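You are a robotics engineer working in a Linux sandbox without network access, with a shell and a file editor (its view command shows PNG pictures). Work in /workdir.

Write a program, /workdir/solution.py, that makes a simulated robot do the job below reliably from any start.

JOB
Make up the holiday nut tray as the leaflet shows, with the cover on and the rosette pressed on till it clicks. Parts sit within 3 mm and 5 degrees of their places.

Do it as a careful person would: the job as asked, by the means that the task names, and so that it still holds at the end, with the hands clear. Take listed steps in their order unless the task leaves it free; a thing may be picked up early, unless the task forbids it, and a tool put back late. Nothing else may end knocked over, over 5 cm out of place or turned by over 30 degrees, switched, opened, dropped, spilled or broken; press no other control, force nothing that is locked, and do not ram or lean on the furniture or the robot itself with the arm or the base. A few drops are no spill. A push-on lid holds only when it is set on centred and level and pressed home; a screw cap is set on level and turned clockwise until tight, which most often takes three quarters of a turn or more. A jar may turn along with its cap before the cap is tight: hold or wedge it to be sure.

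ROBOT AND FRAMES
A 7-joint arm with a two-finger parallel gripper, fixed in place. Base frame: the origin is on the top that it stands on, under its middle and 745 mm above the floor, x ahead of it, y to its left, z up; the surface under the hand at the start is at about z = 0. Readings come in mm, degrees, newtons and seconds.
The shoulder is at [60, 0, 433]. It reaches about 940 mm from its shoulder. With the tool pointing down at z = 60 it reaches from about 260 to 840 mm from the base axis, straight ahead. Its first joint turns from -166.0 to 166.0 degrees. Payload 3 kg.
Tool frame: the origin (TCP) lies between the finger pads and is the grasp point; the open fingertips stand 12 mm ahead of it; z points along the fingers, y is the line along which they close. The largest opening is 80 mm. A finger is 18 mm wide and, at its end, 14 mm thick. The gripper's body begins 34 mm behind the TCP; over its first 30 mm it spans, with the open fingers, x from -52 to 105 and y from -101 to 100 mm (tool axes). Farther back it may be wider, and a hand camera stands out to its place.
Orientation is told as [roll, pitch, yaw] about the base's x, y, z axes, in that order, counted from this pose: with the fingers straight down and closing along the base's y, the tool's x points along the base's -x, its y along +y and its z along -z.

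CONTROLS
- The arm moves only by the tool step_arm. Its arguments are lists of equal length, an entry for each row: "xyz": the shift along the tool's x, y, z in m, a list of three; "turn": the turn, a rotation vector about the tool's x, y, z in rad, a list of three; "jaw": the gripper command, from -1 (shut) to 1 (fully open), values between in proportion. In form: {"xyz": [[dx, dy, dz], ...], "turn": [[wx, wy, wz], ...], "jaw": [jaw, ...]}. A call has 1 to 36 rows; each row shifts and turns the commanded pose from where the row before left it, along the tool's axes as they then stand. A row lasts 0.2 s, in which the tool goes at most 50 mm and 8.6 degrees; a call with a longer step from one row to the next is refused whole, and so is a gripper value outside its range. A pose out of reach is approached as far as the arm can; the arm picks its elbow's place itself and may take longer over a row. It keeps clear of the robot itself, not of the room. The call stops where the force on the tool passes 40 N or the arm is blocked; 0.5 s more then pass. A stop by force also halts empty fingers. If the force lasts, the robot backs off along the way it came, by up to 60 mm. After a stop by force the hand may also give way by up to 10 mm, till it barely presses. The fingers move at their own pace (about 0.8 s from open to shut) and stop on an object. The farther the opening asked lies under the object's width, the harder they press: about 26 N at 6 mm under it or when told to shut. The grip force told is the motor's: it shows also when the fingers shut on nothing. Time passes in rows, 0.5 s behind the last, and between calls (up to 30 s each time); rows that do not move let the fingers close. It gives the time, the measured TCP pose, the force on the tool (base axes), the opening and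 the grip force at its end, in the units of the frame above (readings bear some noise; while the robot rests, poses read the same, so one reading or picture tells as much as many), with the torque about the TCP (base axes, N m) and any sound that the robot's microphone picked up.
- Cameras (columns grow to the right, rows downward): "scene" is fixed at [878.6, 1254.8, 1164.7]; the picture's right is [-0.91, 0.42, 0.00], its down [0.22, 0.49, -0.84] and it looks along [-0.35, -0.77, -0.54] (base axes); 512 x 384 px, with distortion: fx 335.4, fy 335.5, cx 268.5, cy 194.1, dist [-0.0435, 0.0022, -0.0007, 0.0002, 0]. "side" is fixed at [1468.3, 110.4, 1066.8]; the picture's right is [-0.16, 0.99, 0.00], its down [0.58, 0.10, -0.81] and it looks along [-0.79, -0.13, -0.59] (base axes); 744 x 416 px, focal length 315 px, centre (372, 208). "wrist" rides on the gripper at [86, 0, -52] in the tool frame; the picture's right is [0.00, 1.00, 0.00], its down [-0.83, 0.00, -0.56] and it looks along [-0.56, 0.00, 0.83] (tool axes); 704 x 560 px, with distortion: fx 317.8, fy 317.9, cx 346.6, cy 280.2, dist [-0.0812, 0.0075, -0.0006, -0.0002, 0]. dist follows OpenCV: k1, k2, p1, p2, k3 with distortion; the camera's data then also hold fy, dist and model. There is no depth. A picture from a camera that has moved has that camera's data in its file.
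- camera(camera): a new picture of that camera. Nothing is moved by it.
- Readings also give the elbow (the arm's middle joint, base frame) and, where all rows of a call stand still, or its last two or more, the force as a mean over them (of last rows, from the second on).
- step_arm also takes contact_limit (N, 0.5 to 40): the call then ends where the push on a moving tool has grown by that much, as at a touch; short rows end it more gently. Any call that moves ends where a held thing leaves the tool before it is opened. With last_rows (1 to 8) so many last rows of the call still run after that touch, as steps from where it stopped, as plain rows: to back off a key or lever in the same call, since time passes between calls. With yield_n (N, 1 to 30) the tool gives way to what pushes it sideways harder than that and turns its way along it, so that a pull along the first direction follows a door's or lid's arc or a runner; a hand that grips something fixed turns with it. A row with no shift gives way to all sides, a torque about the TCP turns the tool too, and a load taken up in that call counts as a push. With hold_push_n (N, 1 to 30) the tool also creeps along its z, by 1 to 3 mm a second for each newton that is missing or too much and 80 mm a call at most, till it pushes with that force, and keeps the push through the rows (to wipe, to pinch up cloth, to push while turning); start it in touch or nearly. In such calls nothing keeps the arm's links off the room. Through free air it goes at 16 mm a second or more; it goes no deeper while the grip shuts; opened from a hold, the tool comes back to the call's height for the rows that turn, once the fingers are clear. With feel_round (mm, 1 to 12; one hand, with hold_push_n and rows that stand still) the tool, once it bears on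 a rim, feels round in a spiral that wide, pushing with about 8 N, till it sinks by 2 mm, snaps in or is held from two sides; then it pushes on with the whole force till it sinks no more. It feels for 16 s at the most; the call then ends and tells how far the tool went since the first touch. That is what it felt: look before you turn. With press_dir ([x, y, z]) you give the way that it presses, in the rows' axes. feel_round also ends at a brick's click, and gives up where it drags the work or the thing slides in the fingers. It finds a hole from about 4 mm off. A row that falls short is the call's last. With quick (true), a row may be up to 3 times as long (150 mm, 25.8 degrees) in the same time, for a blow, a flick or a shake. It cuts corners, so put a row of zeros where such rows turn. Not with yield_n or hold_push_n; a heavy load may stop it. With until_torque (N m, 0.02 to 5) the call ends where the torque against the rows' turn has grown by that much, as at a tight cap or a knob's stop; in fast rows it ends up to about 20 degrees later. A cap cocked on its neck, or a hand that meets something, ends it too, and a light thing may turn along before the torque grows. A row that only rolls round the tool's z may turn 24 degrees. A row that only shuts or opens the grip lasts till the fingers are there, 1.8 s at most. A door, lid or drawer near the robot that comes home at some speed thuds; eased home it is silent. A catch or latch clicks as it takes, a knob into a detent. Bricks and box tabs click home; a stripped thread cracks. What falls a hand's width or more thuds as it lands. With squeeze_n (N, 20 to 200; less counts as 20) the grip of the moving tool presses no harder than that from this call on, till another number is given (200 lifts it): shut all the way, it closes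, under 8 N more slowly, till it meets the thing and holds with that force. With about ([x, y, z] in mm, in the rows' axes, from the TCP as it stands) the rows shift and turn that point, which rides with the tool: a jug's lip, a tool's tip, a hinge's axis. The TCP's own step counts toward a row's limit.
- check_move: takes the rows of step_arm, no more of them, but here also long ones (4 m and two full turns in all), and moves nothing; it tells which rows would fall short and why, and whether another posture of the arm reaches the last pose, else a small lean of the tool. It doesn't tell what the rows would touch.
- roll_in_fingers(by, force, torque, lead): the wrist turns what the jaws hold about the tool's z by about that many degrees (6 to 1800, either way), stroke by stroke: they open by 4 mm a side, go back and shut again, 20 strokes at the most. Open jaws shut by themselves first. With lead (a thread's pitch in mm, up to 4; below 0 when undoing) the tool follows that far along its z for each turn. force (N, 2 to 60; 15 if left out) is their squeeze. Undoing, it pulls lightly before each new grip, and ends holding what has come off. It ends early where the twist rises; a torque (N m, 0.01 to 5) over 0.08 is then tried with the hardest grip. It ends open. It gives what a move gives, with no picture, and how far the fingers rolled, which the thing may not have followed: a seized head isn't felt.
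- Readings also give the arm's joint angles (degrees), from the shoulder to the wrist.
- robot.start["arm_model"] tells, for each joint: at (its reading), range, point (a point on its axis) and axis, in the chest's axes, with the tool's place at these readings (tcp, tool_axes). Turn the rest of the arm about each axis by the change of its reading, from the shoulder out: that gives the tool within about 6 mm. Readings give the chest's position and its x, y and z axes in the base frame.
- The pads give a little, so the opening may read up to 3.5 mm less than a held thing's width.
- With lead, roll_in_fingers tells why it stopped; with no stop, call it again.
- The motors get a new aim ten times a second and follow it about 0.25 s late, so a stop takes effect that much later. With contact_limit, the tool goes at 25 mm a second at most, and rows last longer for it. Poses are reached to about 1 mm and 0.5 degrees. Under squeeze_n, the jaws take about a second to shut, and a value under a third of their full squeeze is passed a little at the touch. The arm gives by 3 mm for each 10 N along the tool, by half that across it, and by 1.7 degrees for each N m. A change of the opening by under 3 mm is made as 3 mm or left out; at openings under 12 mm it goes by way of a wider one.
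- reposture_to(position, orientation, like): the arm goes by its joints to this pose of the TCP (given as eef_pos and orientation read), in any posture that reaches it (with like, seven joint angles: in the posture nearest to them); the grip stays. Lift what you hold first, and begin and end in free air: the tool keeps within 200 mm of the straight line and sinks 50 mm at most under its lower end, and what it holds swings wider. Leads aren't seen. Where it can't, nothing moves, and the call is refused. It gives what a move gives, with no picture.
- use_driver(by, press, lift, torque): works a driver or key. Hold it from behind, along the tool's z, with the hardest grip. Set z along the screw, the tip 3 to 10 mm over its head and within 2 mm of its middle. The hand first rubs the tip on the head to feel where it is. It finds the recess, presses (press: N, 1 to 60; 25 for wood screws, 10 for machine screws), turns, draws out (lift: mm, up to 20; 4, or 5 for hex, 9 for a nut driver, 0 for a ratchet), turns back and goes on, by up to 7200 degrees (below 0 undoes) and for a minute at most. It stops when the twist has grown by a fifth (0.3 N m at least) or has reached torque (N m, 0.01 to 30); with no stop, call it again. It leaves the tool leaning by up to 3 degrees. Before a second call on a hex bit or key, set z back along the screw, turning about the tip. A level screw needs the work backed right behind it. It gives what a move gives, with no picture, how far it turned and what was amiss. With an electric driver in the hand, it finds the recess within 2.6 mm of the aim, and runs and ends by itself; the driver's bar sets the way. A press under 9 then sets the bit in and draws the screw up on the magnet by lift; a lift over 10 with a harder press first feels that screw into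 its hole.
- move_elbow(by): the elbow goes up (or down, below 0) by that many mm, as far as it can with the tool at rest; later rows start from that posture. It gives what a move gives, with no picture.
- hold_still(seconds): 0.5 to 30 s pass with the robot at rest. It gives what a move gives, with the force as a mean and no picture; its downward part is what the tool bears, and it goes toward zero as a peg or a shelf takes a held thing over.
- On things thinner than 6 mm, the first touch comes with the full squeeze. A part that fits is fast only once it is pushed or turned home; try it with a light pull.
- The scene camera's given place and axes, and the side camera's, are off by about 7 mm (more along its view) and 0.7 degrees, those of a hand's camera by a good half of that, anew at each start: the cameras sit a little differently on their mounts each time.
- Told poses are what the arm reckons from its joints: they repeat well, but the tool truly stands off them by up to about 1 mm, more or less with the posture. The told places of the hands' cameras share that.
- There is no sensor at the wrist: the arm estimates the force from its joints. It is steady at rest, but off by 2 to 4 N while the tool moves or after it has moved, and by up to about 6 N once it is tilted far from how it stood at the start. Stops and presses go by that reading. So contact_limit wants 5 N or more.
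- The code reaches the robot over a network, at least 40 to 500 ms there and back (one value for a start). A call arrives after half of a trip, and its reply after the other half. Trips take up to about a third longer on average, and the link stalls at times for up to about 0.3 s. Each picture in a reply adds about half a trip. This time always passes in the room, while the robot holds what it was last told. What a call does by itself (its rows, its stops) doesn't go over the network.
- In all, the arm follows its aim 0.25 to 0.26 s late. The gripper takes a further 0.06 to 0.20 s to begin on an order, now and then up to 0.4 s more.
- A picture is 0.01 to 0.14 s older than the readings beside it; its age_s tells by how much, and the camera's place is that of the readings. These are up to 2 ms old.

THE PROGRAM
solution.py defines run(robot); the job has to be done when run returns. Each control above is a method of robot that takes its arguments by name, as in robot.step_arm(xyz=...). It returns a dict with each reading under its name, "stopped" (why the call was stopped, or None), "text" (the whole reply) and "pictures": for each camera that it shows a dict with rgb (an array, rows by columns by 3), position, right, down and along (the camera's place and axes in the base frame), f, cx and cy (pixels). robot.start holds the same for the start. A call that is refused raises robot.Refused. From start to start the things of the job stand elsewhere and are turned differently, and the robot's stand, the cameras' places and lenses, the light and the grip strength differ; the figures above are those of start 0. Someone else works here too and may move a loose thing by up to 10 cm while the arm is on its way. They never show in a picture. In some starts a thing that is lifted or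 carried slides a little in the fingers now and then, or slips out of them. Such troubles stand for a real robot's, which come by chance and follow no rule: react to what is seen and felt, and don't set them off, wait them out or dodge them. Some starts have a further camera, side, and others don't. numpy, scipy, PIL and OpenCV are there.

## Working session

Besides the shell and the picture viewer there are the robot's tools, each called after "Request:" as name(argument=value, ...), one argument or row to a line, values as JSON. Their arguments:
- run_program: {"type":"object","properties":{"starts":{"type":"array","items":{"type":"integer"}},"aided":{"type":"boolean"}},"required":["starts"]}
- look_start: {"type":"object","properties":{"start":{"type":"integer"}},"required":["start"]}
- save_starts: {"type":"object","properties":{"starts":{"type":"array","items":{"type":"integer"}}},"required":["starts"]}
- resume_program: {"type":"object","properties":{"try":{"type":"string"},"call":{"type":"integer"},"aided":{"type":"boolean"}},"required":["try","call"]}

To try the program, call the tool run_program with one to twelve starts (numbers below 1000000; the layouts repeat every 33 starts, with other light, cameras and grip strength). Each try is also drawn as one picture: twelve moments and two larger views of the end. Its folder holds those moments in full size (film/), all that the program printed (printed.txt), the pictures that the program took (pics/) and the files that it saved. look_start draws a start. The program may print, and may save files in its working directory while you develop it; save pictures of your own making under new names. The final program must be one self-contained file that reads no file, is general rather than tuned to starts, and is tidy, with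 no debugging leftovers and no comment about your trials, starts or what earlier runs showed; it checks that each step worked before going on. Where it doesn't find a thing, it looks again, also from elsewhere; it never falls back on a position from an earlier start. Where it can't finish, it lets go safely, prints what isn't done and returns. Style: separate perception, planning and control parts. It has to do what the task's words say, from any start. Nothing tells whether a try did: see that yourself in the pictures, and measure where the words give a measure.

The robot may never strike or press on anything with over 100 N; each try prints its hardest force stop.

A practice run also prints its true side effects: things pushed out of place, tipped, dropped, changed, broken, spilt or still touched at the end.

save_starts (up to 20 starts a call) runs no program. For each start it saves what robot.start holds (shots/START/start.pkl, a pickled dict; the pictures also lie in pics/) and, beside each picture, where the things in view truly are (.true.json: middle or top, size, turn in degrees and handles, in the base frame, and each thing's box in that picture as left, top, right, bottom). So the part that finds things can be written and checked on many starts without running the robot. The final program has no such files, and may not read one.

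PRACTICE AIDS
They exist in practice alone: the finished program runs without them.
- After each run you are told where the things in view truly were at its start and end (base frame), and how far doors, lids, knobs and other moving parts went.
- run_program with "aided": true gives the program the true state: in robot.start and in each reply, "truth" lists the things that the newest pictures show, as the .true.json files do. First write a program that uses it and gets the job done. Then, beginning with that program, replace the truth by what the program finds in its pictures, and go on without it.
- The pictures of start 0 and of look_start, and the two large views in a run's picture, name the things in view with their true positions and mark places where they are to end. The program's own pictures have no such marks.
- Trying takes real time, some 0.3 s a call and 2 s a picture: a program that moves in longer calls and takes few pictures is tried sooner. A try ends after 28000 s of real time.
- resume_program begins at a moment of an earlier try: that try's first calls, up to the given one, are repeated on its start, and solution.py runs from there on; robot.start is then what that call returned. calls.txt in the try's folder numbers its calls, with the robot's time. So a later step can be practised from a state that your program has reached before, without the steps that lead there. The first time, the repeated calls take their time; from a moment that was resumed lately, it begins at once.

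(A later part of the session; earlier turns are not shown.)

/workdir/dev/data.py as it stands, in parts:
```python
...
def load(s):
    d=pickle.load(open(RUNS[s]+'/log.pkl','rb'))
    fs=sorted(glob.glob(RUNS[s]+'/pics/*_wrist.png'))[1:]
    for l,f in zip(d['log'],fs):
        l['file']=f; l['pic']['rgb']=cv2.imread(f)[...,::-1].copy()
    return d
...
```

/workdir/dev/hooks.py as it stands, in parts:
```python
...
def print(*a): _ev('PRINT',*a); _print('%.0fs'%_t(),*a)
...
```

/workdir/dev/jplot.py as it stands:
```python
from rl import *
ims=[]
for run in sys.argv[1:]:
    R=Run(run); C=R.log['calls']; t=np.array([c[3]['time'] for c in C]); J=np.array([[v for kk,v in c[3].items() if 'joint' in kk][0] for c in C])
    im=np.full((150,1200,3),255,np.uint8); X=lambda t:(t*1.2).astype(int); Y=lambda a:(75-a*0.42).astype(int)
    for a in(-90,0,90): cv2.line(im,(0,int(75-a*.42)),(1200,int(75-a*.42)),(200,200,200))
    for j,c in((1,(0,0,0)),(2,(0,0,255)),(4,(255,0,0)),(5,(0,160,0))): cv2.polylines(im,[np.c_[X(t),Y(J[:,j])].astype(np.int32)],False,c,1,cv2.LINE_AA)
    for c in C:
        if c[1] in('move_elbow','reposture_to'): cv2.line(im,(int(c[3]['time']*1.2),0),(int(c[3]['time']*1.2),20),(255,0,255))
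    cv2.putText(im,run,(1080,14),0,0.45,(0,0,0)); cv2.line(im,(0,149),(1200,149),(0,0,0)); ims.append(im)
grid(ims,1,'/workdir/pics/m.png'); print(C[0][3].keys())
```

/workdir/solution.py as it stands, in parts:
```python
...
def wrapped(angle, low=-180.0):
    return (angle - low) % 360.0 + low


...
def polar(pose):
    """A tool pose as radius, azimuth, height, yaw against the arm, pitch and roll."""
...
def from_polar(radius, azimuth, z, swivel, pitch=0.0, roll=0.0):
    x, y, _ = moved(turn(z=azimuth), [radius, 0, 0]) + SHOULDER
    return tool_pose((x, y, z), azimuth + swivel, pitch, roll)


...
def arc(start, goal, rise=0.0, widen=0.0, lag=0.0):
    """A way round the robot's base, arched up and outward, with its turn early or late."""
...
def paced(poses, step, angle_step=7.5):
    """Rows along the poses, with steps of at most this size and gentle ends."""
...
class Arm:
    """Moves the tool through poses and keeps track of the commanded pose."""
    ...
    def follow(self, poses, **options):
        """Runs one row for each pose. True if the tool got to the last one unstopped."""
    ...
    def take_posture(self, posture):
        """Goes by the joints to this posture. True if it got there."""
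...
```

Request:
run_program(
  starts=[35,40,58,64,65,34],
  aided=true,
)

```text
start 35: the program ran to its end; ended at 1001 s after 657 calls; force stops 0; side effects: none; picture: runs/020_start35/film.png
truly, at the start (base frame, mm): marble tray middle [297.0, -57.0, 18.0], turned -168.0 degrees; long divider middle [316.0, 140.0, 19.0], turned 0.0 degrees; short divider middle [351.0, -212.0, 19.0], turned 0.0 degrees; long divider middle [316.0, 102.0, 19.0], turned 0.0 degrees; short divider middle [351.0, -250.0, 19.0], turned 0.0 degrees; hazelnut cup middle [316.0, 290.0, 27.0], turned -90.0 degrees; chickpea cup middle [218.0, 293.0, 27.0], turned -153.0 degrees; pistachio cup middle [401.0, 210.0, 27.0], turned -90.0 degrees; raisin cup middle [231.0, 210.0, 27.0], turned -90.0 degrees; turkish delight cup middle [467.0, 398.0, 24.0], turned -111.0 degrees; raisin cup middle [435.0, 310.0, 27.0], turned -170.0 degrees; pistachio cup middle [316.0, 370.0, 27.0], turned -90.0 degrees; chickpea cup middle [316.0, 210.0, 27.0], turned -90.0 degrees; hazelnut cup middle [88.0, 246.0, 19.0], turned -109.0 degrees; tray cover middle [316.0, -400.0, 42.0], turned -90.0 degrees; rosette middle [185.0, -243.0, 19.0], turned 156.0 degrees
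truly, at the end (base frame, mm): marble tray middle [312.0, -56.0, 18.0], turned -168.0 degrees; long divider middle [318.0, -84.0, 25.0], turned -168.0 degrees; short divider middle [343.0, -49.0, 25.0], turned 102.0 degrees; long divider middle [306.0, -27.0, 25.0], turned 12.0 degrees; short divider middle [280.0, -63.0, 25.0], turned 102.0 degrees; hazelnut cup middle [386.0, -98.0, 33.0], turned -157.0 degrees; chickpea cup middle [323.0, -111.0, 33.0], turned 129.0 degrees; pistachio cup middle [362.0, 14.0, 33.0], turned -128.0 degrees; raisin cup middle [248.0, -70.0, 33.0], turned -158.0 degrees; turkish delight cup middle [313.0, -57.0, 33.0], turned -150.0 degrees; raisin cup middle [375.0, -43.0, 33.0], turned 141.0 degrees; pistachio cup middle [260.0, -124.0, 33.0], turned -168.0 degrees; chickpea cup middle [299.0, 0.0, 33.0], turned -128.0 degrees; hazelnut cup middle [236.0, -13.0, 33.0], turned 133.0 degrees; tray cover middle [312.0, -55.0, 48.0], turned 12.0 degrees; rosette middle [312.0, -55.0, 85.0], turned -152.0 degrees
434s The short divider does not sit right.
802s Step 13: no red cup was at hand.
1001s The tray is made up.
JUDGE OK worst 1.6 
calls 656 pics 103 cpu 423

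start 40: the program ran to its end; ended at 797 s after 454 calls; force stops 0; side effects: none; picture: runs/020_start40/film.png
truly, at the start (base frame, mm): marble tray middle [325.0, -62.0, 18.0], turned -2.0 degrees; long divider middle [316.0, 140.0, 19.0], turned 0.0 degrees; short divider middle [351.0, -212.0, 19.0], turned 0.0 degrees; long divider middle [316.0, 102.0, 19.0], turned 0.0 degrees; short divider middle [351.0, -250.0, 19.0], turned 0.0 degrees; hazelnut cup middle [262.0, 289.0, 27.0], turned 134.0 degrees; chickpea cup middle [234.0, 360.0, 27.0], turned -2.0 degrees; pistachio cup middle [401.0, 210.0, 27.0], turned -90.0 degrees; raisin cup middle [231.0, 210.0, 27.0], turned -90.0 degrees; turkish delight cup middle [467.0, 380.0, 24.0], turned 80.0 degrees; raisin cup middle [460.0, 278.0, 25.0], turned -81.0 degrees; pistachio cup middle [332.0, 403.0, 27.0], turned -29.0 degrees; chickpea cup middle [316.0, 210.0, 27.0], turned -90.0 degrees; hazelnut cup middle [103.0, 317.0, 19.0], turned -94.0 degrees; tray cover middle [316.0, -400.0, 42.0], turned -90.0 degrees; rosette middle [210.0, -231.0, 19.0], turned -90.0 degrees
truly, at the end (base frame, mm): marble tray middle [340.0, -64.0, 18.0], turned -2.0 degrees; long divider middle [338.0, -92.0, 25.0], turned 178.0 degrees; short divider middle [307.0, -62.0, 25.0], turned 88.0 degrees; long divider middle [340.0, -35.0, 25.0], turned -2.0 degrees; short divider middle [371.0, -65.0, 25.0], turned 88.0 degrees; hazelnut cup middle [277.0, -4.0, 33.0], turned 72.0 degrees; chickpea cup middle [337.0, -121.0, 33.0], turned -95.0 degrees; pistachio cup middle [406.0, -9.0, 33.0], turned -122.0 degrees; raisin cup middle [275.0, -62.0, 33.0], turned -162.0 degrees;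 turkish delight cup middle [340.0, -65.0, 33.0], turned 30.0 degrees; raisin cup middle [403.0, -66.0, 33.0], turned -132.0 degrees; pistachio cup middle [272.0, -118.0, 33.0], turned -110.0 degrees; chickpea cup middle [343.0, -7.0, 33.0], turned -135.0 degrees; hazelnut cup middle [400.0, -123.0, 33.0], turned 164.0 degrees; tray cover middle [339.0, -63.0, 48.0], turned -2.0 degrees; rosette middle [339.0, -63.0, 85.0], turned -42.0 degrees
256s Step 4: the short divider caught on the way into its place.
346s Step 6: the blue cup slipped out of the fingers.
797s The tray is made up.
JUDGE OK worst 2.2 
calls 453 pics 72 cpu 136

start 58: the program ran to its end; ended at 762 s after 378 calls; force stops 0; side effects: none; picture: runs/020_start58/film.png
truly, at the start (base frame, mm): marble tray middle [286.0, 41.0, 18.0], turned -94.0 degrees; long divider middle [316.0, 240.0, 19.0], turned 0.0 degrees; short divider middle [351.0, -112.0, 19.0], turned 0.0 degrees; long divider middle [316.0, 202.0, 19.0], turned 0.0 degrees; short divider middle [351.0, -150.0, 19.0], turned 0.0 degrees; hazelnut cup middle [433.0, 411.0, 27.0], turned 52.0 degrees; chickpea cup middle [102.0, 413.0, 19.0], turned -144.0 degrees; pistachio cup middle [401.0, 310.0, 27.0], turned -90.0 degrees; raisin cup middle [165.0, 306.0, 23.0], turned -50.0 degrees; turkish delight cup middle [464.0, 494.0, 24.0], turned -138.0 degrees; raisin cup middle [331.0, 318.0, 27.0], turned 5.0 degrees; pistachio cup middle [304.0, 494.0, 27.0], turned -159.0 degrees; chickpea cup middle [255.0, 314.0, 27.0], turned -146.0 degrees; hazelnut cup middle [228.0, 463.0, 27.0], turned 73.0 degrees; tray cover middle [377.0, -301.0, 42.0], turned 177.0 degrees; parts board middle [316.0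, 345.0, 8.0], turned -90.0 degrees
truly, at the end (base frame, mm): marble tray middle [323.0, 40.0, 18.0], turned -94.0 degrees; long divider middle [294.0, 41.0, 25.0], turned 86.0 degrees; short divider middle [325.0, 71.0, 25.0], turned -4.0 degrees; long divider middle [352.0, 38.0, 25.0], turned 86.0 degrees; short divider middle [321.0, 8.0, 25.0], turned -4.0 degrees; hazelnut cup middle [262.0, -21.0, 33.0], turned 8.0 degrees; chickpea cup middle [380.0, 35.0, 33.0], turned 153.0 degrees; pistachio cup middle [269.0, 107.0, 33.0], turned -104.0 degrees; raisin cup middle [327.0, 103.0, 33.0], turned -133.0 degrees; turkish delight cup middle [323.0, 39.0, 33.0], turned -163.0 degrees; raisin cup middle [319.0, -25.0, 33.0], turned -58.0 degrees; pistachio cup middle [376.0, -28.0, 33.0], turned 137.0 degrees; chickpea cup middle [267.0, 44.0, 33.0], turned -159.0 degrees; hazelnut cup middle [385.0, 99.0, 33.0], turned 16.0 degrees; tray cover middle [377.0, -301.0, 42.0], turned 177.0 degrees; rosette middle [210.0, -131.0, 19.0], turned -90.0 degrees
377s Step 6: the fingers did not close on the blue cup.
758s Stopping: the arm was stopped: stopped in row 8: the arm was blocked (arm near the robot's body); the commanded pose is now the measured one.
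762s Not done: cover, rosette.
JUDGE BAD worst 345.3 cover 345.3, rosette 215.3
calls 377 pics 59 cpu 135

start 64: the program ran to its end; ended at 671 s after 409 calls; force stops 0; side effects: none; picture: runs/020_start64/film.png
truly, at the start (base frame, mm): marble tray middle [339.0, -303.0, 18.0], turned 177.0 degrees; long divider middle [540.0, -316.0, 19.0], turned -90.0 degrees; short divider middle [188.0, -351.0, 19.0], turned -90.0 degrees; long divider middle [502.0, -316.0, 19.0], turned -90.0 degrees; short divider middle [150.0, -351.0, 19.0], turned -90.0 degrees; hazelnut cup middle [690.0, -316.0, 27.0], turned 180.0 degrees; chickpea cup middle [774.0, -214.0, 27.0], turned 11.0 degrees; pistachio cup middle [763.0, -299.0, 27.0], turned -7.0 degrees; raisin cup middle [607.0, -215.0, 27.0], turned -93.0 degrees; turkish delight cup middle [773.0, -444.0, 27.0], turned 143.0 degrees; raisin cup middle [603.0, -447.0, 27.0], turned 157.0 degrees; pistachio cup middle [780.0, -367.0, 27.0], turned 103.0 degrees; chickpea cup middle [595.0, -311.0, 27.0], turned -35.0 degrees; hazelnut cup middle [677.0, -77.0, 19.0], turned 158.0 degrees; tray cover middle [0.0, -316.0, 42.0], turned 180.0 degrees; rosette middle [157.0, -193.0, 19.0], turned -44.0 degrees
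truly, at the end (base frame, mm): marble tray middle [339.0, -302.0, 18.0], turned 177.0 degrees; long divider middle [341.0, -274.0, 25.0], turned 177.0 degrees; short divider middle [371.0, -304.0, 25.0], turned -93.0 degrees; long divider middle [338.0, -331.0, 25.0], turned -3.0 degrees; short divider middle [307.0, -301.0, 25.0], turned -93.0 degrees; hazelnut cup middle [400.0, -363.0, 33.0], turned 158.0 degrees; chickpea cup middle [343.0, -245.0, 33.0], turned -23.0 degrees; pistachio cup middle [272.0, -356.0, 33.0], turned -41.0 degrees; raisin cup middle [403.0, -306.0, 33.0], turned -115.0 degrees; turkish delight cup middle [340.0, -302.0, 33.0], turned 50.0 degrees; raisin cup middle [275.0, -299.0, 33.0], turned 133.0 degrees; pistachio cup middle [405.0, -249.0, 33.0], turned 70.0 degrees; chickpea cup middle [336.0, -360.0, 33.0], turned -58.0 degrees; hazelnut cup middle [279.0, -242.0, 33.0], turned 116.0 degrees; tray cover middle [340.0, -303.0, 48.0], turned 177.0 degrees; rosette middle [340.0, -303.0, 85.0], turned -19.0 degrees
671s The tray is made up.
JUDGE OK worst 1.4 
calls 408 pics 66 cpu 119

start 65: the program ran to its end; ended at 653 s after 400 calls; force stops 1, the hardest at 40 N; side effects: none; picture: runs/020_start65/film.png
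truly, at the start (base frame, mm): marble tray middle [387.0, -290.0, 18.0], turned -180.0 degrees; long divider middle [590.0, -266.0, 19.0], turned -90.0 degrees; short divider middle [238.0, -301.0, 19.0], turned -90.0 degrees; long divider middle [552.0, -266.0, 19.0], turned -90.0 degrees; short divider middle [200.0, -301.0, 19.0], turned -90.0 degrees; hazelnut cup middle [740.0, -266.0, 27.0], turned 180.0 degrees; chickpea cup middle [739.0, 15.0, 19.0], turned 156.0 degrees; pistachio cup middle [635.0, -358.0, 27.0], turned -174.0 degrees; raisin cup middle [698.0, -201.0, 27.0], turned 91.0 degrees; turkish delight cup middle [820.0, -351.0, 27.0], turned 180.0 degrees; raisin cup middle [740.0, -378.0, 27.0], turned -52.0 degrees; pistachio cup middle [820.0, -266.0, 27.0], turned 180.0 degrees; chickpea cup middle [660.0, -266.0, 27.0], turned 180.0 degrees; hazelnut cup middle [721.0, -83.0, 19.0], turned -56.0 degrees; tray cover middle [50.0, -266.0, 42.0], turned 180.0 degrees; rosette middle [212.0, -144.0, 19.0], turned 164.0 degrees
truly, at the end (base frame, mm): marble tray middle [387.0, -290.0, 18.0], turned -180.0 degrees; long divider middle [387.0, -319.0, 25.0], turned 0.0 degrees; short divider middle [419.0, -290.0, 25.0], turned -90.0 degrees; long divider middle [387.0, -261.0, 25.0], turned -180.0 degrees; short divider middle [355.0, -291.0, 25.0], turned -90.0 degrees; hazelnut cup middle [323.0, -234.0, 33.0], turned 160.0 degrees; chickpea cup middle [387.0, -233.0, 33.0], turned 126.0 degrees; pistachio cup middle [323.0, -347.0, 33.0], turned 136.0 degrees; raisin cup middle [451.0, -290.0, 33.0], turned 51.0 degrees; turkish delight cup middle [387.0, -289.0, 33.0], turned 90.0 degrees; raisin cup middle [323.0, -291.0, 33.0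], turned -81.0 degrees; pistachio cup middle [451.0, -233.0, 33.0], turned 149.0 degrees; chickpea cup middle [388.0, -347.0, 33.0], turned 160.0 degrees; hazelnut cup middle [452.0, -346.0, 33.0], turned -86.0 degrees; tray cover middle [388.0, -290.0, 48.0], turned -180.0 degrees; rosette middle [388.0, -290.0, 85.0], turned 164.0 degrees
572s Step 14: the cover slipped out of the fingers.
652s The tray is made up.
JUDGE OK worst 1.4 
calls 399 pics 67 cpu 110

start 34: the program ran to its end; ended at 693 s after 423 calls; force stops 0; side effects: none; picture: runs/020_start34/film.png
truly, at the start (base frame, mm): marble tray middle [387.0, -271.0, 18.0], turned 180.0 degrees; long divider middle [590.0, -266.0, 19.0], turned -90.0 degrees; short divider middle [238.0, -301.0, 19.0], turned -90.0 degrees; long divider middle [552.0, -266.0, 19.0], turned -90.0 degrees; short divider middle [200.0, -301.0, 19.0], turned -90.0 degrees; hazelnut cup middle [740.0, -266.0, 27.0], turned 180.0 degrees; chickpea cup middle [793.0, -31.0, 19.0], turned -85.0 degrees; pistachio cup middle [675.0, -368.0, 27.0], turned -92.0 degrees; raisin cup middle [660.0, -181.0, 27.0], turned 180.0 degrees; turkish delight cup middle [820.0, -351.0, 27.0], turned 180.0 degrees; raisin cup middle [748.0, -396.0, 27.0], turned -135.0 degrees; pistachio cup middle [835.0, -262.0, 27.0], turned -79.0 degrees; chickpea cup middle [660.0, -266.0, 27.0], turned 180.0 degrees; hazelnut cup middle [740.0, -181.0, 27.0], turned 180.0 degrees; tray cover middle [50.0, -266.0, 42.0], turned 180.0 degrees; rosette middle [221.0, -132.0, 19.0], turned 27.0 degrees
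truly, at the end (base frame, mm): marble tray middle [387.0, -271.0, 18.0], turned 180.0 degrees; long divider middle [387.0, -241.0, 25.0], turned 180.0 degrees; short divider middle [419.0, -270.0, 25.0], turned -90.0 degrees; long divider middle [387.0, -299.0, 25.0], turned 0.0 degrees; short divider middle [355.0, -271.0, 25.0], turned -90.0 degrees; hazelnut cup middle [323.0, -214.0, 33.0], turned -60.0 degrees; chickpea cup middle [388.0, -213.0, 33.0], turned -105.0 degrees; pistachio cup middle [323.0, -327.0, 33.0], turned -111.0 degrees; raisin cup middle [451.0, -270.0, 33.0], turned 161.0 degrees; turkish delight cup middle [387.0, -271.0, 33.0], turned 90.0 degrees; raisin cup middle [323.0, -271.0, 33.0], turned 175.0 degrees; pistachio cup middle [452.0, -214.0, 33.0], turned -129.0 degrees; chickpea cup middle [388.0, -328.0, 33.0], turned 160.0 degrees; hazelnut cup middle [451.0, -327.0, 33.0], turned 150.0 degrees; tray cover middle [386.0, -270.0, 48.0], turned 180.0 degrees; rosette middle [386.0, -270.0, 85.0], turned 28.0 degrees
367s Step 8: the fingers met something on the way to the white cup.
565s The tray is not where it was; looking for it.
581s The tray is not where it was; looking for it.
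693s The tray is made up.
JUDGE OK worst 1.5 
calls 422 pics 74 cpu 115
```

```bash
cd /workdir && ./sum 020 170
```

```text
== 020_start34 layout 1  693.1 #
    80.0 #48 POSTURE True [44,0,-82,125,64,0,22] [42,0,-80,125,66,0,21]
    83.0 #49 POSTURE True [-38,0,0,125,0,55,86] [40,0,-78,125,1,55,86]
    100.1 #61 hand long divider q0.51 [0.49,0.37,0.67] slid [0.8,0.7,-0.1,-0,0,0.1] doubt [0.1,0.1,0.7,0.5,0.1,0.1] err[1.1,0.4,-2] tilt 0.3/0 dyaw -0.1 gap 2.6
    134.2 #83 hand long divider q0.55 [0.59,0.41,0.67] slid [-0.4,0.2,0,-0,0,0.1] doubt [0.1,0.1,1,0.5,0.1,0.1] err[0.4,0.5,-2.6] tilt 0.1/0 dyaw 0.1 gap 2.6
    166.4 #105 hand short divider q0.57 [0.51,0.54,0.67] slid [0.2,-0,0.3,-0,-0,0.1] doubt [0.1,0.1,0.3,0.4,0.1,0.1] err[-0.3,0.8,-0.6] tilt 0.3/0 dyaw -0.0 gap 2.6
    200.2 #127 hand short divider q0.48 [0.69,0.43,0.33] slid [0.6,-0.5,0.2,-0.2,-0,0.6] doubt [0.1,0.1,0.3,0.5,0.1,0.1] err[-0.4,0.3,-0.1] tilt 0.2/0 dyaw 0.4 gap 2.6
    256.2 #159 SITS red cup 1.9 q0.95 [0.94,0.95] shown1.00 [-2.1,-0.1,0.2,0.1,0.4,0] err[0.2,0.9,0.6] tilt 0.4/0
    272.9 #168 NUDGE True
    375.4 #225 fit white cup q0.07 [0.14,0] shown1.00 moved [-5,-1.4,-1.9,1.5,-0.9,-0.1] err[52.3,-21.3,0] tilt 0.0/0
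    375.4 #225 recognise white cup True 1 [603,-162,28.4] err[1,-0,1.4] tilt 1.0/0
    565.3 #340 recognise tray False 1 [387,-270.1,17.7] err[0,0.9,-0.3] tilt 0.0/0 dyaw -0.1
    576.2 #349 recognise tray True 3 [387.4,-270.2,17.8] err[0.4,0.8,-0.2] tilt 0.0/0 dyaw -0.1
    581.1 #352 recognise tray False 1 [387.4,-270.2,17.8] err[0.4,0.8,-0.2] tilt 0.0/0 dyaw -0.1
    593.1 #361 recognise tray True 3 [387.3,-270.2,17.7] err[0.3,0.8,-0.3] tilt 0.0/0 dyaw -0.1
    642.7 #393 hand cover q0.58 [0.23,0.77,0.76] slid [0.1,0.3,0.1,-0.2,0,-0.2] doubt [0.2,0.1,0.1,0.1,0.1,0] err[0.4,-0.5,1.1] tilt 0.2/0 dyaw -0.1 gap 17.5
    654.3 #401 SITS cover 2.0 q0.95 [0.93,0.98] shown1.00 [-0.3,0.3,-1.2,0.3,-0,-0.1] err[0.6,0.8,-2.2] tilt 0.3/0 dyaw -0.2
== 020_start35 layout 2 1000.6 #
    60.4 #46 stock False 15 15 mount [80.2,-2.6,-45.1] leaflet [466,42,-0,420]
    120.8 #80 stock False 26 15 mount [80.2,-2.6,-45.1] leaflet [467,16,-0,420]
    194.8 #114 stock False 37 15 mount [80.2,-2.6,-45.1] leaflet [467,21,-0,420]
    292.3 #149 POSTURE True [-125,0,92,125,24,0,-145] [-123,0,90,125,23,0,-143]
    295.6 #150 POSTURE True [-33,0,0,125,0,55,-120] [-120,-1,88,125,1,55,-121]
    336.5 #177 SITS long divider 2.3 q0.89 [0.89] shown0.80 [0,-0,-2.1,0,-0.1,0] err[-0.6,0.2,-1.6] tilt 0.1/0 dyaw 0.0
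    340.4 #179 POSTURE True [-118,0,99,125,83,0,-182] [-112,1,93,125,83,-0,-182]
    343.9 #180 POSTURE True [-19,0,0,125,0,55,-99] [-85,-0,66,125,-0,55,-99]
    361.8 #192 hand short divider q0.67 [0.72,0.63,0.67] slid [0.9,0.5,-0.5,0.5,0,0] doubt [0.1,0.1,0.9,0.3,0.1,0.1] err[0,0.7,2.5] tilt 0.5/0 dyaw 0.1 gap 2.4
    413.8 #232 POSTURE True [-58,0,17,125,-100,0,-43] [-55,0,14,125,-98,0,-45]
    416.9 #233 POSTURE True [-40,0,0,125,0,55,-143] [-52,0,12,125,0,55,-143]
    420.4 #236 SITS short divider 5.2 q0.94 [0.94] shown0.80 [-0.2,0.1,-4.3,-0,0.6,0] err[1,0.4,-4.8] tilt 0.6/0 dyaw 0.1
    423.8 #238 POSTURE True [-48,0,46,125,-7,0,-26] [-42,-0,39,125,-7,0,-26]
    425.9 #239 POSTURE True [-2,0,0,125,0,55,-34] [-39,-0,37,125,0,55,-34]
    428.9 #241 POSTURE True [-39,0,37,125,0,0,-34] [-37,-0,35,125,-2,0,-32]
    431.0 #242 POSTURE True [-2,0,0,125,0,55,-34] [-35,-0,33,125,0,55,-34]
    434.4 #245 SITS short divider 7.4 q0.87 [0.87] shown0.69 [-0,0.5,7.4,-0,0,-0] err[0.2,0.3,7.5] tilt 0.0/0 dyaw 0.0
    438.2 #249 fit short divider q0.77 [0.96,0.58,0] shown0.59 moved [0.1,0.4,0,0.5,-0.3,0.1] err[-0,0.3,7.5] tilt 0.6/0 dyaw 0.1
    448.0 #257 hand short divider q0.55 [0.53,0.47,0.64] slid [0.6,0.5,-0.2,0.3,0,0.1] doubt [0.1,0.1,1,0.5,0.1,0.1] err[-0.6,1.3,6.8] tilt 0.6/1 dyaw 0.4 gap 2.0
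    468.6 #271 POSTURE True [-76,0,94,125,54,0,-68] [-70,1,89,125,52,-1,-66]
    472.1 #272 POSTURE True [19,0,0,125,0,55,-13] [-73,0,92,125,-0,55,-13]
    598.8 #337 fit blue cup q0.00 [0,0] shown0.00 moved [-0,-0,0.4,0.1,-0.1,-0] err[-0.8,0.4,0] tilt 0.0/0
    615.0 #345 hand white cup q0.89 [0.9,0.88] slid [0.5,0,-7.7,0.2,-0,-0] doubt [0.3,0.2,0.2,0.5,0.2,0] err[-1.3,0.9,0.8] tilt 0.2/2 gap 44.4
    804.7 #519 ASIDE tilt1->1 red cup cost46 [248,84,28,-12,24,0] -> [451,55,37,-55,24,0] 72
    834.6 #571 ASIDE tilt0->0 red cup cost39 [248,84,29,-12,24,0] -> [451,55,37,-55,24,0] 72
    932.4 #611 POSTURE True [104,0,-76,125,66,0,-88] [98,-0,-70,125,65,0,-87]
    935.2 #612 POSTURE True [28,0,0,125,0,55,-21] [94,-0,-66,125,-0,55,-21]
    969.0 #634 SITS cover 2.6 q0.89 [0.96,0.82] shown1.00 [0.1,2.2,-0.7,0.2,0.2,-0] err[-1.4,3.1,-1.8] tilt 0.3/0 dyaw -0.1
== 020_start40 layout 7  796.8 #
    81.8 #48 POSTURE True [-98,0,78,125,63,0,7] [-92,0,72,125,62,0,7]
    84.8 #49 POSTURE True [-20,0,0,125,0,55,70] [-86,1,66,125,-1,55,70]
    136.2 #81 SITS long divider 2.9 q0.80 [0.8] shown0.94 [-0,-0,-2.8,0,0,-0] err[-0.4,-1.1,-3.3] tilt 0.0/0 dyaw 0.0
    139.1 #83 POSTURE True [-63,0,15,125,-150,0,29] [-68,0,20,125,-149,-0,29]
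    143.6 #84 POSTURE True [-47,0,0,125,0,55,-120] [-64,0,17,125,-0,55,-120]
    148.2 #88 fit long divider q0.83 [0.98,0.67,0.84] shown0.71 moved [1.2,-3,-0.4,-0.8,-0.2,-0.3] err[0,-2.5,-2.1] tilt 1.3/0 dyaw -0.0
    184.9 #109 POSTURE True [-0,0,-36,125,-136,0,30] [-3,0,-34,124,-139,-1,33]
    188.9 #110 POSTURE True [-37,0,0,125,0,55,-106] [-4,0,-33,125,-0,55,-106]
    192.4 #114 fit rosette q0.00 [0] shown0.00 moved [0,0,0.7,-0.1,0,-0] err[-0.5,-0,0] tilt 0.0/0
    226.9 #134 POSTURE True [81,0,-76,125,37,0,-46] [77,0,-72,125,36,0,-45]
    230.5 #135 POSTURE True [5,0,0,125,0,55,-9] [77,0,-72,125,1,55,-9]
    234.3 #139 fit rosette q0.00 [0] shown0.00 moved [0,0,0.7,-0.1,0,-0] err[-0.5,-1,0] tilt 0.0/0
    279.8 #167 POSTURE True [73,0,-73,125,39,0,-50] [68,0,-67,125,40,1,-51]
    282.6 #168 POSTURE True [0,0,0,125,0,55,-11] [66,0,-65,125,0,55,-12]
    344.3 #197 stop stopped in row 5: the held thing left the tool heard None [315.3,207.7,82.8] F [0.1,0.4,-0.2] gap 20.9
    362.5 #207 recognise blue cup True 3 [316.5,209.2,25.8] err[-1.5,-1.8,-1.2] tilt 1.3/0
    548.8 #309 SITS white cup 2.1 q0.95 [0.95,0.95] shown1.00 [1.6,-1.7,0.2,-0.4,-0.2,-0] err[-0,-1.4,-0.2] tilt 0.4/0
    566.3 #318 NUDGE True
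    644.1 #362 SITS blue cup 1.7 q0.91 [0.86,0.95] shown1.00 [0.3,-1.9,0.4,-0.4,-0.4,-0] err[-1.3,-1,-0.3] tilt 0.6/0
    661.0 #371 NUDGE True
    701.5 #394 SITS red cup 2.4 q0.92 [0.89,0.95] shown1.00 [-0.2,-2.6,0.3,-0.4,0.1,-0] err[-1.2,-0.9,-0] tilt 0.4/0
    717.8 #403 NUDGE True
    730.4 #412 fit tray q0.97 [0.98,0.95] shown0.98 moved [-0.4,-0.8,-0.1,-0,0,-0] err[-2.5,-1.6,-0.9] tilt 0.0/0 dyaw 0.1
    730.4 #412 SITS green cup 1.0 q0.93 [0.92,0.94] shown1.90 [-1.3,-0.4,0.2,-0.5,0.5,0] err[-1.5,-2.6,-0.6] tilt 0.8/0
    764.5 #432 SITS cover 2.5 q0.90 [0.97,0.83] shown1.00 [0.1,0.7,0.6,-0.2,-0.2,-0.7] err[-0.8,1.1,-1.2] tilt 0.3/0 dyaw -0.6
== 020_start58 layout 25  761.5 #
    156.4 #81 POSTURE True [112,0,-91,125,46,0,-37] [107,-0,-86,125,44,0,-36]
    160.0 #82 POSTURE True [22,0,0,125,0,55,8] [106,1,-85,125,1,55,8]
    202.4 #106 POSTURE True [110,0,-86,125,43,0,-34] [106,-0,-82,125,41,0,-33]
    205.8 #107 POSTURE True [24,0,0,125,0,55,9] [101,-0,-76,125,-0,55,9]
    210.6 #111 fit rosette q0.00 [0] shown0.00 moved [0,-0,0.9,0.4,0.5,0] err[-0.3,-0.2,0] tilt 0.0/0
    249.9 #132 POSTURE True [109,0,-95,125,-66,0,4] [102,-0,-88,125,-67,1,4]
    253.7 #133 POSTURE True [13,0,0,125,0,55,-62] [102,-0,-89,125,-1,55,-62]
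    258.2 #137 fit rosette q0.00 [0] shown0.00 moved [0,-0,0.9,0.4,0.5,0] err[-0.3,-0.2,0] tilt 0.0/0
    294.6 #158 SITS short divider 1.9 q0.94 [0.94] shown0.78 [-0,0,1.5,-0,0.2,-0] err[-0.3,-0.7,1.5] tilt 0.2/0 dyaw 0.1
    298.9 #160 POSTURE True [149,0,-124,125,13,0,-64] [140,0,-115,125,13,0,-64]
    303.4 #161 POSTURE True [24,0,0,125,0,55,-51] [132,1,-108,125,1,55,-52]
    315.4 #165 fit blue cup q0.00 [0,0] shown0.00 moved [-0,-0,0.5,0.7,-0.7,-0] err[-0.7,-0.2,0] tilt 0.0/0
    389.8 #195 fit blue cup q0.02 [0,0.05] shown1.00 moved [0,-2.6,0,-0,0,-0] err[-20.2,-50.1,-0] tilt 0.0/0
    389.8 #195 recognise blue cup True 1 [121.6,460.6,19.1] err[-0.4,-0.4,0.1] tilt 0.3/0
    443.2 #219 fit red cup q0.00 [0,0] shown0.00 moved [-0,0,0.7,-0.2,-0.5,0] err[-0.4,0.1,0] tilt 0.0/0
    527.3 #261 SITS white cup 1.9 q0.95 [0.94,0.95] shown1.00 [-0.7,2.2,0.5,0.6,0.4,-0] err[0.5,-0.2,-0.2] tilt 0.7/0
    547.0 #270 NUDGE True
    754.2 #376 stop stopped in row 8: the arm was blocked (arm near the robot's body) heard None [317.8,1.3,146.8] F [1.9,1.4,1.2] gap 55.6
    758.2 #376 PRINT Stopping: the arm was stopped: stopped in row 8: the arm was blocked (arm near the robot's body); the commanded pose is now the measured one.
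== 020_start64 layout 31  670.6 #
    79.8 #48 POSTURE True [38,0,-83,125,61,0,24] [32,-0,-77,125,60,0,25]
    82.9 #49 POSTURE True [-45,0,0,125,0,55,85] [30,-0,-75,125,0,55,85]
    185.1 #120 fit rosette q0.00 [0] shown0.00 moved [0,0,1.1,-0.5,1.2,-0] err[0.3,-0.5,0] tilt 0.0/0
    250.8 #158 SITS red cup 1.8 q0.95 [0.94,0.95] shown1.00 [-1.9,-0.3,0.3,0.3,0.3,0] err[0.2,0.2,0.5] tilt 0.4/0
    266.5 #167 NUDGE True
    318.8 #198 fit purple cup q0.00 [0,0] shown0.00 moved [-0,-0,0.2,0.3,-0,-0] err[0.1,-1.5,0] tilt 0.0/0
    357.7 #219 fit white cup q0.95 [0.94,0.95] shown1.00 moved [0.4,-0.9,3.8,-0.7,-1.8,0] err[-0.2,-2.2,2.6] tilt 2.2/0
    384.4 #235 SITS white cup 1.8 q0.95 [0.95,0.95] shown1.00 [-1.8,-0.5,0.2,-0.3,0.1,-0] err[-0,0.2,0.4] tilt 0.3/0
    400.8 #244 NUDGE True
    470.8 #289 SITS white cup 2.1 q0.95 [0.94,0.95] shown1.00 [-1.7,-1.4,0.2,-0,0.1,-0] err[0.2,0.1,0.3] tilt 0.1/0
    487.2 #298 NUDGE True
    619.0 #379 hand cover q0.58 [0.63,0.84,0.28] slid [0.3,-0.4,0.1,-0,0,0.1] doubt [0.2,0.3,0.1,0.1,0.1,0.1] err[0.8,-0.6,0.7] tilt 0.1/0 dyaw 0.1 gap 17.5
    630.3 #387 SITS cover 1.7 q0.98 [0.97,0.99] shown0.92 [0.4,-0.2,-0.1,-0.5,-0.3,0.3] err[1.1,-0.6,-1.1] tilt 0.5/0 dyaw 0.2
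    654.1 #399 hand rosette q0.53 [0.53] slid [-0.4,-0,-9,0,0,-0] doubt [0.8,0.8,0.6,1.7,0.2,0] err[-3.7,4.1,-1.8] tilt 0.5/5 gap 39.9
    668.8 #407 SITS rosette 2.0 q0.84 [0.84] shown1.00 [0.4,0,-1.8,0.2,-0.3,0] err[-1.5,-0.1,-1.3] tilt 0.4/0
== 020_start65 layout 32  652.4 #
    77.6 #48 POSTURE True [41,0,-84,125,71,0,19] [42,1,-85,125,72,1,18]
    80.7 #49 POSTURE True [-43,0,0,125,0,55,90] [16,0,-60,125,0,55,90]
    97.6 #61 hand long divider q0.57 [0.48,0.5,0.67] slid [0,0.1,-0,-0,0,0.1] doubt [0.1,0.1,1,0.5,0.1,0.1] err[0.1,0.5,-1] tilt 0.2/0 dyaw 0.3 gap 2.6
    160.8 #105 hand short divider q0.56 [0.45,0.5,0.67] slid [-0.1,0.3,-0,-0,-0,0] doubt [0.1,0.1,1,0.5,0.1,0.1] err[-0.2,0.3,-2] tilt 0.2/0 dyaw 0.2 gap 2.6
    181.6 #119 fit rosette q0.00 [0] shown0.00 moved [0,0,0.7,-0.3,0.6,-0] err[-0.2,-0.3,0] tilt 0.0/0
    193.8 #127 hand short divider q0.59 [0.51,0.5,0.67] slid [-0,0.6,-0.1,-0.1,0,0.1] doubt [0.1,0.2,1,0.5,0.1,0.1] err[0.8,-0.9,0.5] tilt 0.4/1 dyaw 0.5 gap 2.2
    243.3 #153 stop stopped in row 1: the force on the tool passed its limit at 40 N (the readings are from af heard None [452.4,-345.6,51.7] F [2.5,-1.1,1.5] gap 54.7
    354.0 #217 SITS white cup 1.9 q0.95 [0.95,0.95] shown1.00 [-1.2,1.6,0.3,0.3,0.1,-0] err[-0.4,-0.6,0.4] tilt 0.3/0
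    371.5 #226 NUDGE True
    570.3 #348 stop stopped in row 6: the held thing left the tool heard None [153.3,-315.5,121.3] F [0,0.7,-2.4] gap 0.0
    587.6 #358 recognise cover True 3 [115.6,-300.2,41.4] err[-0.4,-0.2,-0.6] tilt 0.3/0 dyaw 0.2
    618.1 #378 SITS cover 3.1 q0.91 [0.86,0.96] shown0.94 [-0.4,0.7,-1.5,0.3,0.5,-0.1] err[-0.1,-0.6,-2.4] tilt 0.6/0 dyaw 0.1
```

```bash
cd /workdir && cat dev/rl.py && python3 - <<'E'
import pickle
L=pickle.load(open('runs/020_start58/log.pkl','rb'))
for n,name,kw,rep in L['calls']:
    if n>340 or n in (81,82,160,161): print(n,name,kw.get('xyz'),rep['eef_pos'],rep['orientation'],[round(x) for x in rep['joint angles']],rep.get('elbow'),str(rep.get('stopped'))[:40])
E
sed -n 81,82p runs/020_start58/calls.txt; grep -n "^ *8[12]\b" runs/020_start58/calls.txt | cut -c1-400; python3 dev/jplot.py 020_start58 020_start35 020_start40 020_start34
```

```text
from env import *
class Run:
    def __init__(s,name):
        s.dir=sorted(glob.glob(f'/workdir/runs/*{name}'))[-1]; s.log=pickle.load(open(s.dir+'/log.pkl','rb')); s.cam=None
        s.v={v['n']:v for v in s.log['views']}
    def file(s,n): return sorted(glob.glob(s.dir+'/pics/*_wrist.png'),key=lambda f:int(f.split('/')[-1].split('_')[0]))[1:][list(s.v).index(n)]
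    def at(s,n):
        r=s.v[n]; pic=dict(r['pic'],rgb=cv2.imread(s.file(n))[...,::-1].copy())
        if s.cam is None:
            s.cam=Camera(pic,r['pose']); s.cam.seat,s.cam.cast,s.cam.correction,s.cam.calibrated=s.log['seat'],s.log['cast'],s.log['correction'],True
        sc=Scene(); sc.leaflet=r['leaflet']; sc.held=None
        for k,v,pose,placed,held in r['parts']:
            p=Part(k,v,pose.copy()); p.placed=placed; sc.parts.append(p)
            if k=='tray': sc.tray=p
            if held: sc.held=p
        return View(s.cam,pic,r['gap']),sc,Eyes(s.cam,sc)
    def truth(s,n): return truth_parts(s.v[n]['truth'] or [])
    def calls(s,a,b):
        for n,name,kw,r in s.log['calls']:
            if a<=n<=b: print(n,r['time'],kw.get('xyz'),{k:v for k,v in kw.items() if k not in('xyz','turn','jaw')},r['eef_pos'],r['orientation'],'F',r['contact_force'],'T',r['ft_torque'],'gap',r['finger_gap'],(r['stopped'] or '')[:60],r.get('heard') or '')
def nearest(sc,kind,point): return min((p for p in sc.parts if p.kind==kind),key=lambda p:length(p.middle-point))
81 reposture_to None [687.7, 178.6, 528.1] [11.8, -54.0, 6.9] [107, 0, -86, 125, 44, 0, -36] [137.0, 30.1, 749.0] None
82 reposture_to None [555.6, 195.0, 389.5] [-0.1, 0.2, 12.9] [106, 1, -85, 125, 1, 55, 8] [135.0, 35.1, 749.1] None
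160 reposture_to None [673.0, 255.0, 549.0] [-47.8, -31.0, 89.3] [140, 0, -115, 125, 13, 0, -64] [135.0, 34.0, 748.8] None
161 reposture_to None [544.0, 219.9, 389.7] [-0.1, -0.2, 75.3] [132, 1, -108, 125, 1, 55, -52] [133.0, 37.0, 749.1] None
341 step_arm 12 [256.0, 314.0, 47.5] [-0.2, 27.9, 49.6] [2, 54, 45, 132, -52, 52, 42] [346.9, 67.7, 573.0] None
342 step_arm 1 [255.9, 314.0, 47.5] [-0.2, 27.9, 49.6] [2, 54, 45, 132, -52, 52, 42] [346.9, 67.7, 573.0] None
343 step_arm 7 [256.0, 313.5, 101.5] [-0.2, 27.9, 49.6] [-3, 46, 52, 136, -45, 55, 39] [327.0, 49.9, 614.1] None
345 step_arm 13 [267.1, 43.3, 100.6] [0.3, 28.2, 36.1] [-40, 26, 42, 163, -56, 39, 24] [242.1, -81.2, 692.1] None
347 step_arm 4 [266.4, 44.9, 80.7] [0.3, 27.9, 36.2] [-37, 31, 37, 160, -63, 39, 29] [264.0, -92.2, 671.2] None
348 step_arm 10 [266.5, 44.7, 58.1] [0.3, 27.7, 36.2] [-34, 36, 32, 158, -69, 38, 33] [286.0, -97.1, 648.1] None
349 step_arm 9 [266.9, 44.4, 53.5] [0.3, 27.7, 36.2] [-33, 37, 32, 157, -70, 38, 33] [290.1, -98.0, 643.1] stopped in row 6: the force on the tool 
350 step_arm 1 [266.9, 44.4, 53.5] [0.3, 27.7, 36.2] [-33, 37, 32, 157, -70, 38, 33] [290.1, -98.0, 643.1] None
351 step_arm 6 [285.3, 58.2, 97.3] [0.3, 27.7, 36.2] [-38, 28, 42, 160, -55, 40, 24] [254.1, -81.0, 683.1] None
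353 step_arm 4 [295.2, 65.4, 116.1] [-0.3, 20.4, 34.0] [-42, 21, 47, 164, -54, 32, 24] [224.1, -69.1, 706.8] None
357 step_arm 13 [446.7, 449.1, 120.3] [0.7, 28.4, 70.4] [17, 62, 46, 87, -47, 82, 7] [336.9, 143.9, 530.0] None
360 step_arm 4 [436.2, 423.3, 68.7] [-0.1, 28.2, 70.0] [15, 65, 44, 92, -51, 76, 10] [346.9, 133.9, 513.9] None
361 step_arm 12 [432.2, 411.9, 46.8] [-0.1, 28.1, 70.0] [14, 66, 42, 93, -52, 73, 10] [350.2, 131.0, 506.9] None
362 step_arm 1 [432.2, 411.9, 46.7] [-0.1, 28.1, 70.0] [14, 66, 42, 93, -52, 73, 10] [350.2, 131.0, 506.9] None
363 step_arm 7 [431.4, 411.8, 99.9] [-0.1, 28.2, 70.1] [12, 60, 46, 97, -50, 76, 10] [345.2, 118.0, 541.0] None
365 step_arm 22 [262.2, -19.4, 100.1] [-0.4, 28.2, 26.1] [-50, 23, 38, 164, -59, 37, 22] [216.1, -109.9, 698.1] None
367 step_arm 3 [262.2, -19.5, 81.4] [-0.4, 28.2, 26.0] [-47, 28, 33, 162, -65, 37, 26] [235.0, -123.8, 679.0] None
368 step_arm 10 [262.3, -19.8, 58.7] [-0.4, 28.2, 26.0] [-44, 34, 28, 159, -71, 37, 31] [255.8, -135.9, 656.0] None
369 step_arm 9 [262.4, -20.2, 52.5] [0.1, 28.0, 26.3] [-44, 35, 27, 158, -72, 36, 31] [261.2, -140.1, 649.0] stopped in row 7: the force on the tool 
370 step_arm 1 [262.4, -20.2, 52.5] [0.1, 28.0, 26.3] [-44, 35, 27, 158, -72, 36, 31] [261.2, -140.1, 649.0] None
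371 step_arm 6 [283.1, -9.2, 96.6] [0.1, 28.0, 26.3] [-48, 25, 38, 161, -56, 38, 21] [228.0, -110.0, 690.9] None
373 step_arm 4 [294.5, -6.5, 117.1] [0.0, 20.0, 23.0] [-53, 18, 42, 166, -54, 29, 19] [195.8, -91.8, 715.0] None
376 step_arm 21 [317.8, 1.3, 146.8] [0.4, 14.2, 63.9] [-40, 5, 34, 170, -56, 20, -14] [163.0, -24.9, 741.9] stopped in row 8: the arm was blocked (a
377 step_arm 5 [317.3, 1.1, 219.9] [0.3, 14.2, 63.9] [38, -23, -42, 174, -46, 40, -25] [42.0, -83.1, 748.1] None
81 156.4 s reposture_to
82 160.0 s reposture_to
81:81 156.4 s reposture_to
82:82 160.0 s reposture_to
dict_keys(['stopped', 'time', 'eef_pos', 'orientation', 'contact_force', 'ft_torque', 'finger_gap', 'finger_force', 'joint angles', 'elbow', "joints allow a turn about the tool's z of", 'chest position', 'chest axes'])
```

View /workdir/pics/m.png

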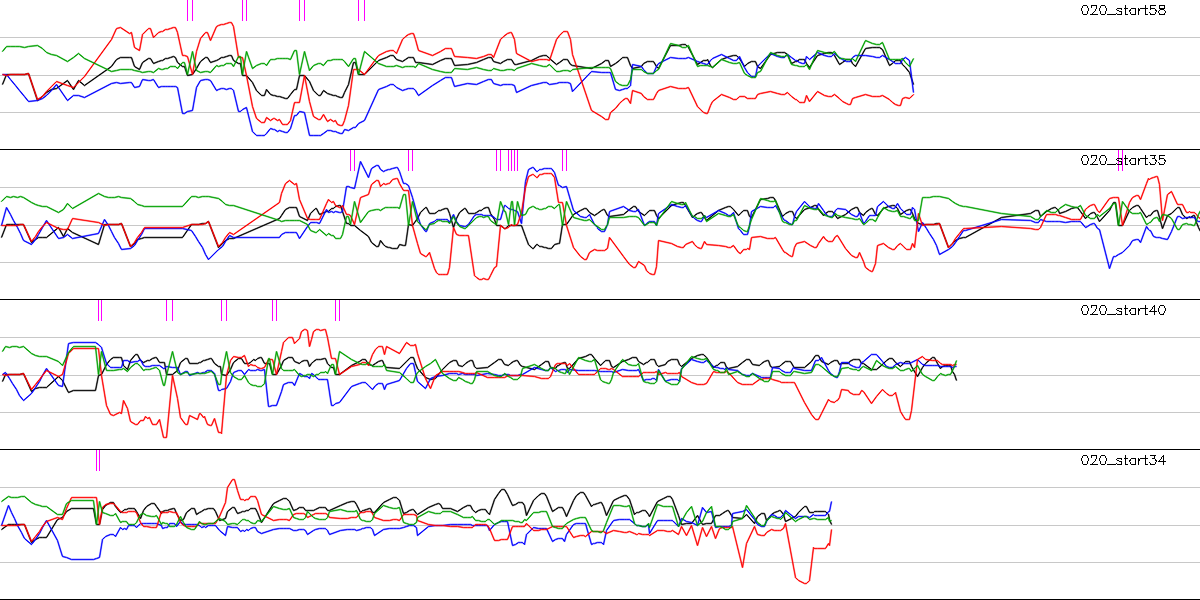

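```bash
cd /workdir && cat > /tmp/exp.py <<'E'
def run(robot):
    arm=Arm(robot)
    def show(t): print(t,np.round(arm.posture).astype(int).tolist(),arm.state['eef_pos'],arm.state['time'],arm.state.get('stopped'))
    def wind():
        for p in (from_polar(520,-80,400,0,8),from_polar(400,-95,400,180,10),from_polar(400,0,400,180,10),from_polar(400,85,400,180,10),from_polar(330,0,330,100,10),from_polar(330,0,330,-70,10)):
            arm.follow(paced(arc(arm.aim,p),45)); 
        show('wound')
    def up():
        j=arm.posture
        lifted=np.array([j[0],0,j[2],125,j[4],0,j[6]]); upright=np.array([wrapped(j[0]+j[2]),0,0,125,0,55,np.clip(j[4]+j[6],-190,100)])
        arm.take_posture(lifted); show('lifted'); return upright
    wind(); u=up()
    u2=u.copy(); u2[1]=25; u2[3]=85; u2[5]=70
    arm.take_posture(u2); show('A j2=25 %s'%np.round(u2).tolist())
    arm.take_posture(u2); show('A again')
    arm.state=robot.move_elbow(by=200); arm.aim=arm.pose; show('elbow')
    wind(); u=up(); arm.take_posture(u); show('upright')
    arm.state=robot.hold_still(seconds=10); show('still')
    q=polar(arm.aim); q[0]=680
    arm.follow(paced(arc(arm.aim,from_polar(*q)),45)); show('out')
    arm.state=robot.move_elbow(by=200); arm.aim=arm.pose; show('elbow')
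    wind(); u=up(); arm.take_posture(u); show('upright')
    u3=u.copy(); u3[1]=35;u3[3]=40;u3[5]=105
    arm.take_posture(u3); show('far %s'%np.round(u3).tolist())
    arm.state=robot.move_elbow(by=200); arm.aim=arm.pose; show('elbow')
E
cat src/*.py /tmp/exp.py > solution.py
```

```text
(no output)
```

Request:
run_program(
  starts=[6],
  aided=true,
)

```text
start 6: the program ran to its end; ended at 120 s after 31 calls; force stops 0; side effects: none; picture: runs/021_start6/film.png
truly, at the start (base frame, mm): marble tray middle [468.0, 10.0, 18.0], turned -133.0 degrees; long divider middle [605.0, 159.0, 19.0], turned -45.0 degrees; short divider middle [381.0, -115.0, 19.0], turned -45.0 degrees; long divider middle [578.0, 132.0, 19.0], turned -45.0 degrees; short divider middle [354.0, -142.0, 19.0], turned -45.0 degrees; hazelnut cup middle [711.0, 265.0, 27.0], turned -135.0 degrees; chickpea cup middle [577.0, 451.0, 19.0], turned -67.0 degrees; pistachio cup middle [745.0, 112.0, 27.0], turned -101.0 degrees; raisin cup middle [595.0, 268.0, 27.0], turned -135.0 degrees; turkish delight cup middle [734.0, 398.0, 27.0], turned -21.0 degrees; raisin cup middle [771.0, 205.0, 27.0], turned -135.0 degrees; pistachio cup middle [778.0, 314.0, 27.0], turned -144.0 degrees; chickpea cup middle [676.0, 197.0, 27.0], turned 23.0 degrees; hazelnut cup middle [633.0, 354.0, 27.0], turned -131.0 degrees; tray cover middle [223.0, -223.0, 42.0], turned -135.0 degrees; rosette middle [268.0, -29.0, 19.0], turned -135.0 degrees
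truly, at the end (base frame, mm): marble tray middle [468.0, 10.0, 18.0], turned -133.0 degrees; long divider middle [605.0, 159.0, 19.0], turned -45.0 degrees; short divider middle [381.0, -115.0, 19.0], turned -45.0 degrees; long divider middle [578.0, 132.0, 19.0], turned -45.0 degrees; short divider middle [354.0, -142.0, 19.0], turned -45.0 degrees; hazelnut cup middle [711.0, 265.0, 27.0], turned -135.0 degrees; chickpea cup middle [577.0, 451.0, 19.0], turned -67.0 degrees; pistachio cup middle [745.0, 112.0, 27.0], turned -101.0 degrees; raisin cup middle [595.0, 268.0, 27.0], turned -135.0 degrees; turkish delight cup middle [734.0, 398.0, 27.0], turned -21.0 degrees; raisin cup middle [771.0, 205.0, 27.0], turned -135.0 degrees; pistachio cup middle [778.0, 314.0, 27.0], turned -144.0 degrees; chickpea cup middle [676.0, 197.0, 27.0], turned 23.0 degrees; hazelnut cup middle [633.0, 354.0, 27.0], turned -131.0 degrees; tray cover middle [223.0, -223.0, 42.0], turned -135.0 degrees; rosette middle [268.0, -29.0, 19.0], turned -135.0 degrees
wound [-2, -28, -2, 162, 11, 50, 59] [390.8, 0.0, 330.5] 29.6 None
lifted [-3, 0, 0, 125, 11, 0, 59] [720.8, -60.4, 548.2] 31.6 None
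A j2=25 [-4.0, 25.0, 0.0, 85.0, 0.0, 70.0, 70.0] [-2, 25, -3, 85, 1, 70, 69] [744.3, -45.9, 423.2] 34.0 None
A again [-2, 25, -3, 85, 1, 70, 69] [744.3, -45.8, 423.4] 34.8 None
elbow [-2, 25, -3, 85, 1, 70, 69] [744.3, -45.8, 423.4] 35.6 None
wound [-34, -32, 32, 161, 30, 56, 44] [390.3, 1.2, 330.7] 64.6 None
lifted [-33, 0, 31, 125, 29, 0, 45] [716.2, -66.2, 539.8] 66.7 None
upright [-32, 0, 30, 125, 0, 55, 75] [592.0, -17.5, 389.1] 68.8 None
still [-32, 0, 30, 125, 0, 55, 75] [592.4, -17.4, 389.2] 79.6 None
out [-23, 28, 26, 90, -13, 66, 82] [739.8, -21.7, 387.9] 81.2 None
elbow [-6, 25, 5, 90, -2, 65, 76] [739.5, -21.9, 388.9] 82.6 None
wound [-29, -31, 26, 161, 27, 55, 46] [390.6, 0.6, 330.9] 111.4 None
lifted [-30, 0, 28, 125, 28, 0, 46] [716.7, -66.4, 541.4] 113.4 None
upright [-29, 0, 27, 125, 0, 55, 74] [592.1, -20.2, 389.0] 115.5 None
far [-2.0, 35.0, 0.0, 40.0, 0.0, 105.0, 74.0] [-4, 35, 5, 40, -3, 105, 75] [746.1, -26.6, 616.8] 118.7 None
elbow [-4, 35, 5, 40, -3, 105, 75] [746.2, -26.7, 616.5] 119.6 None
```

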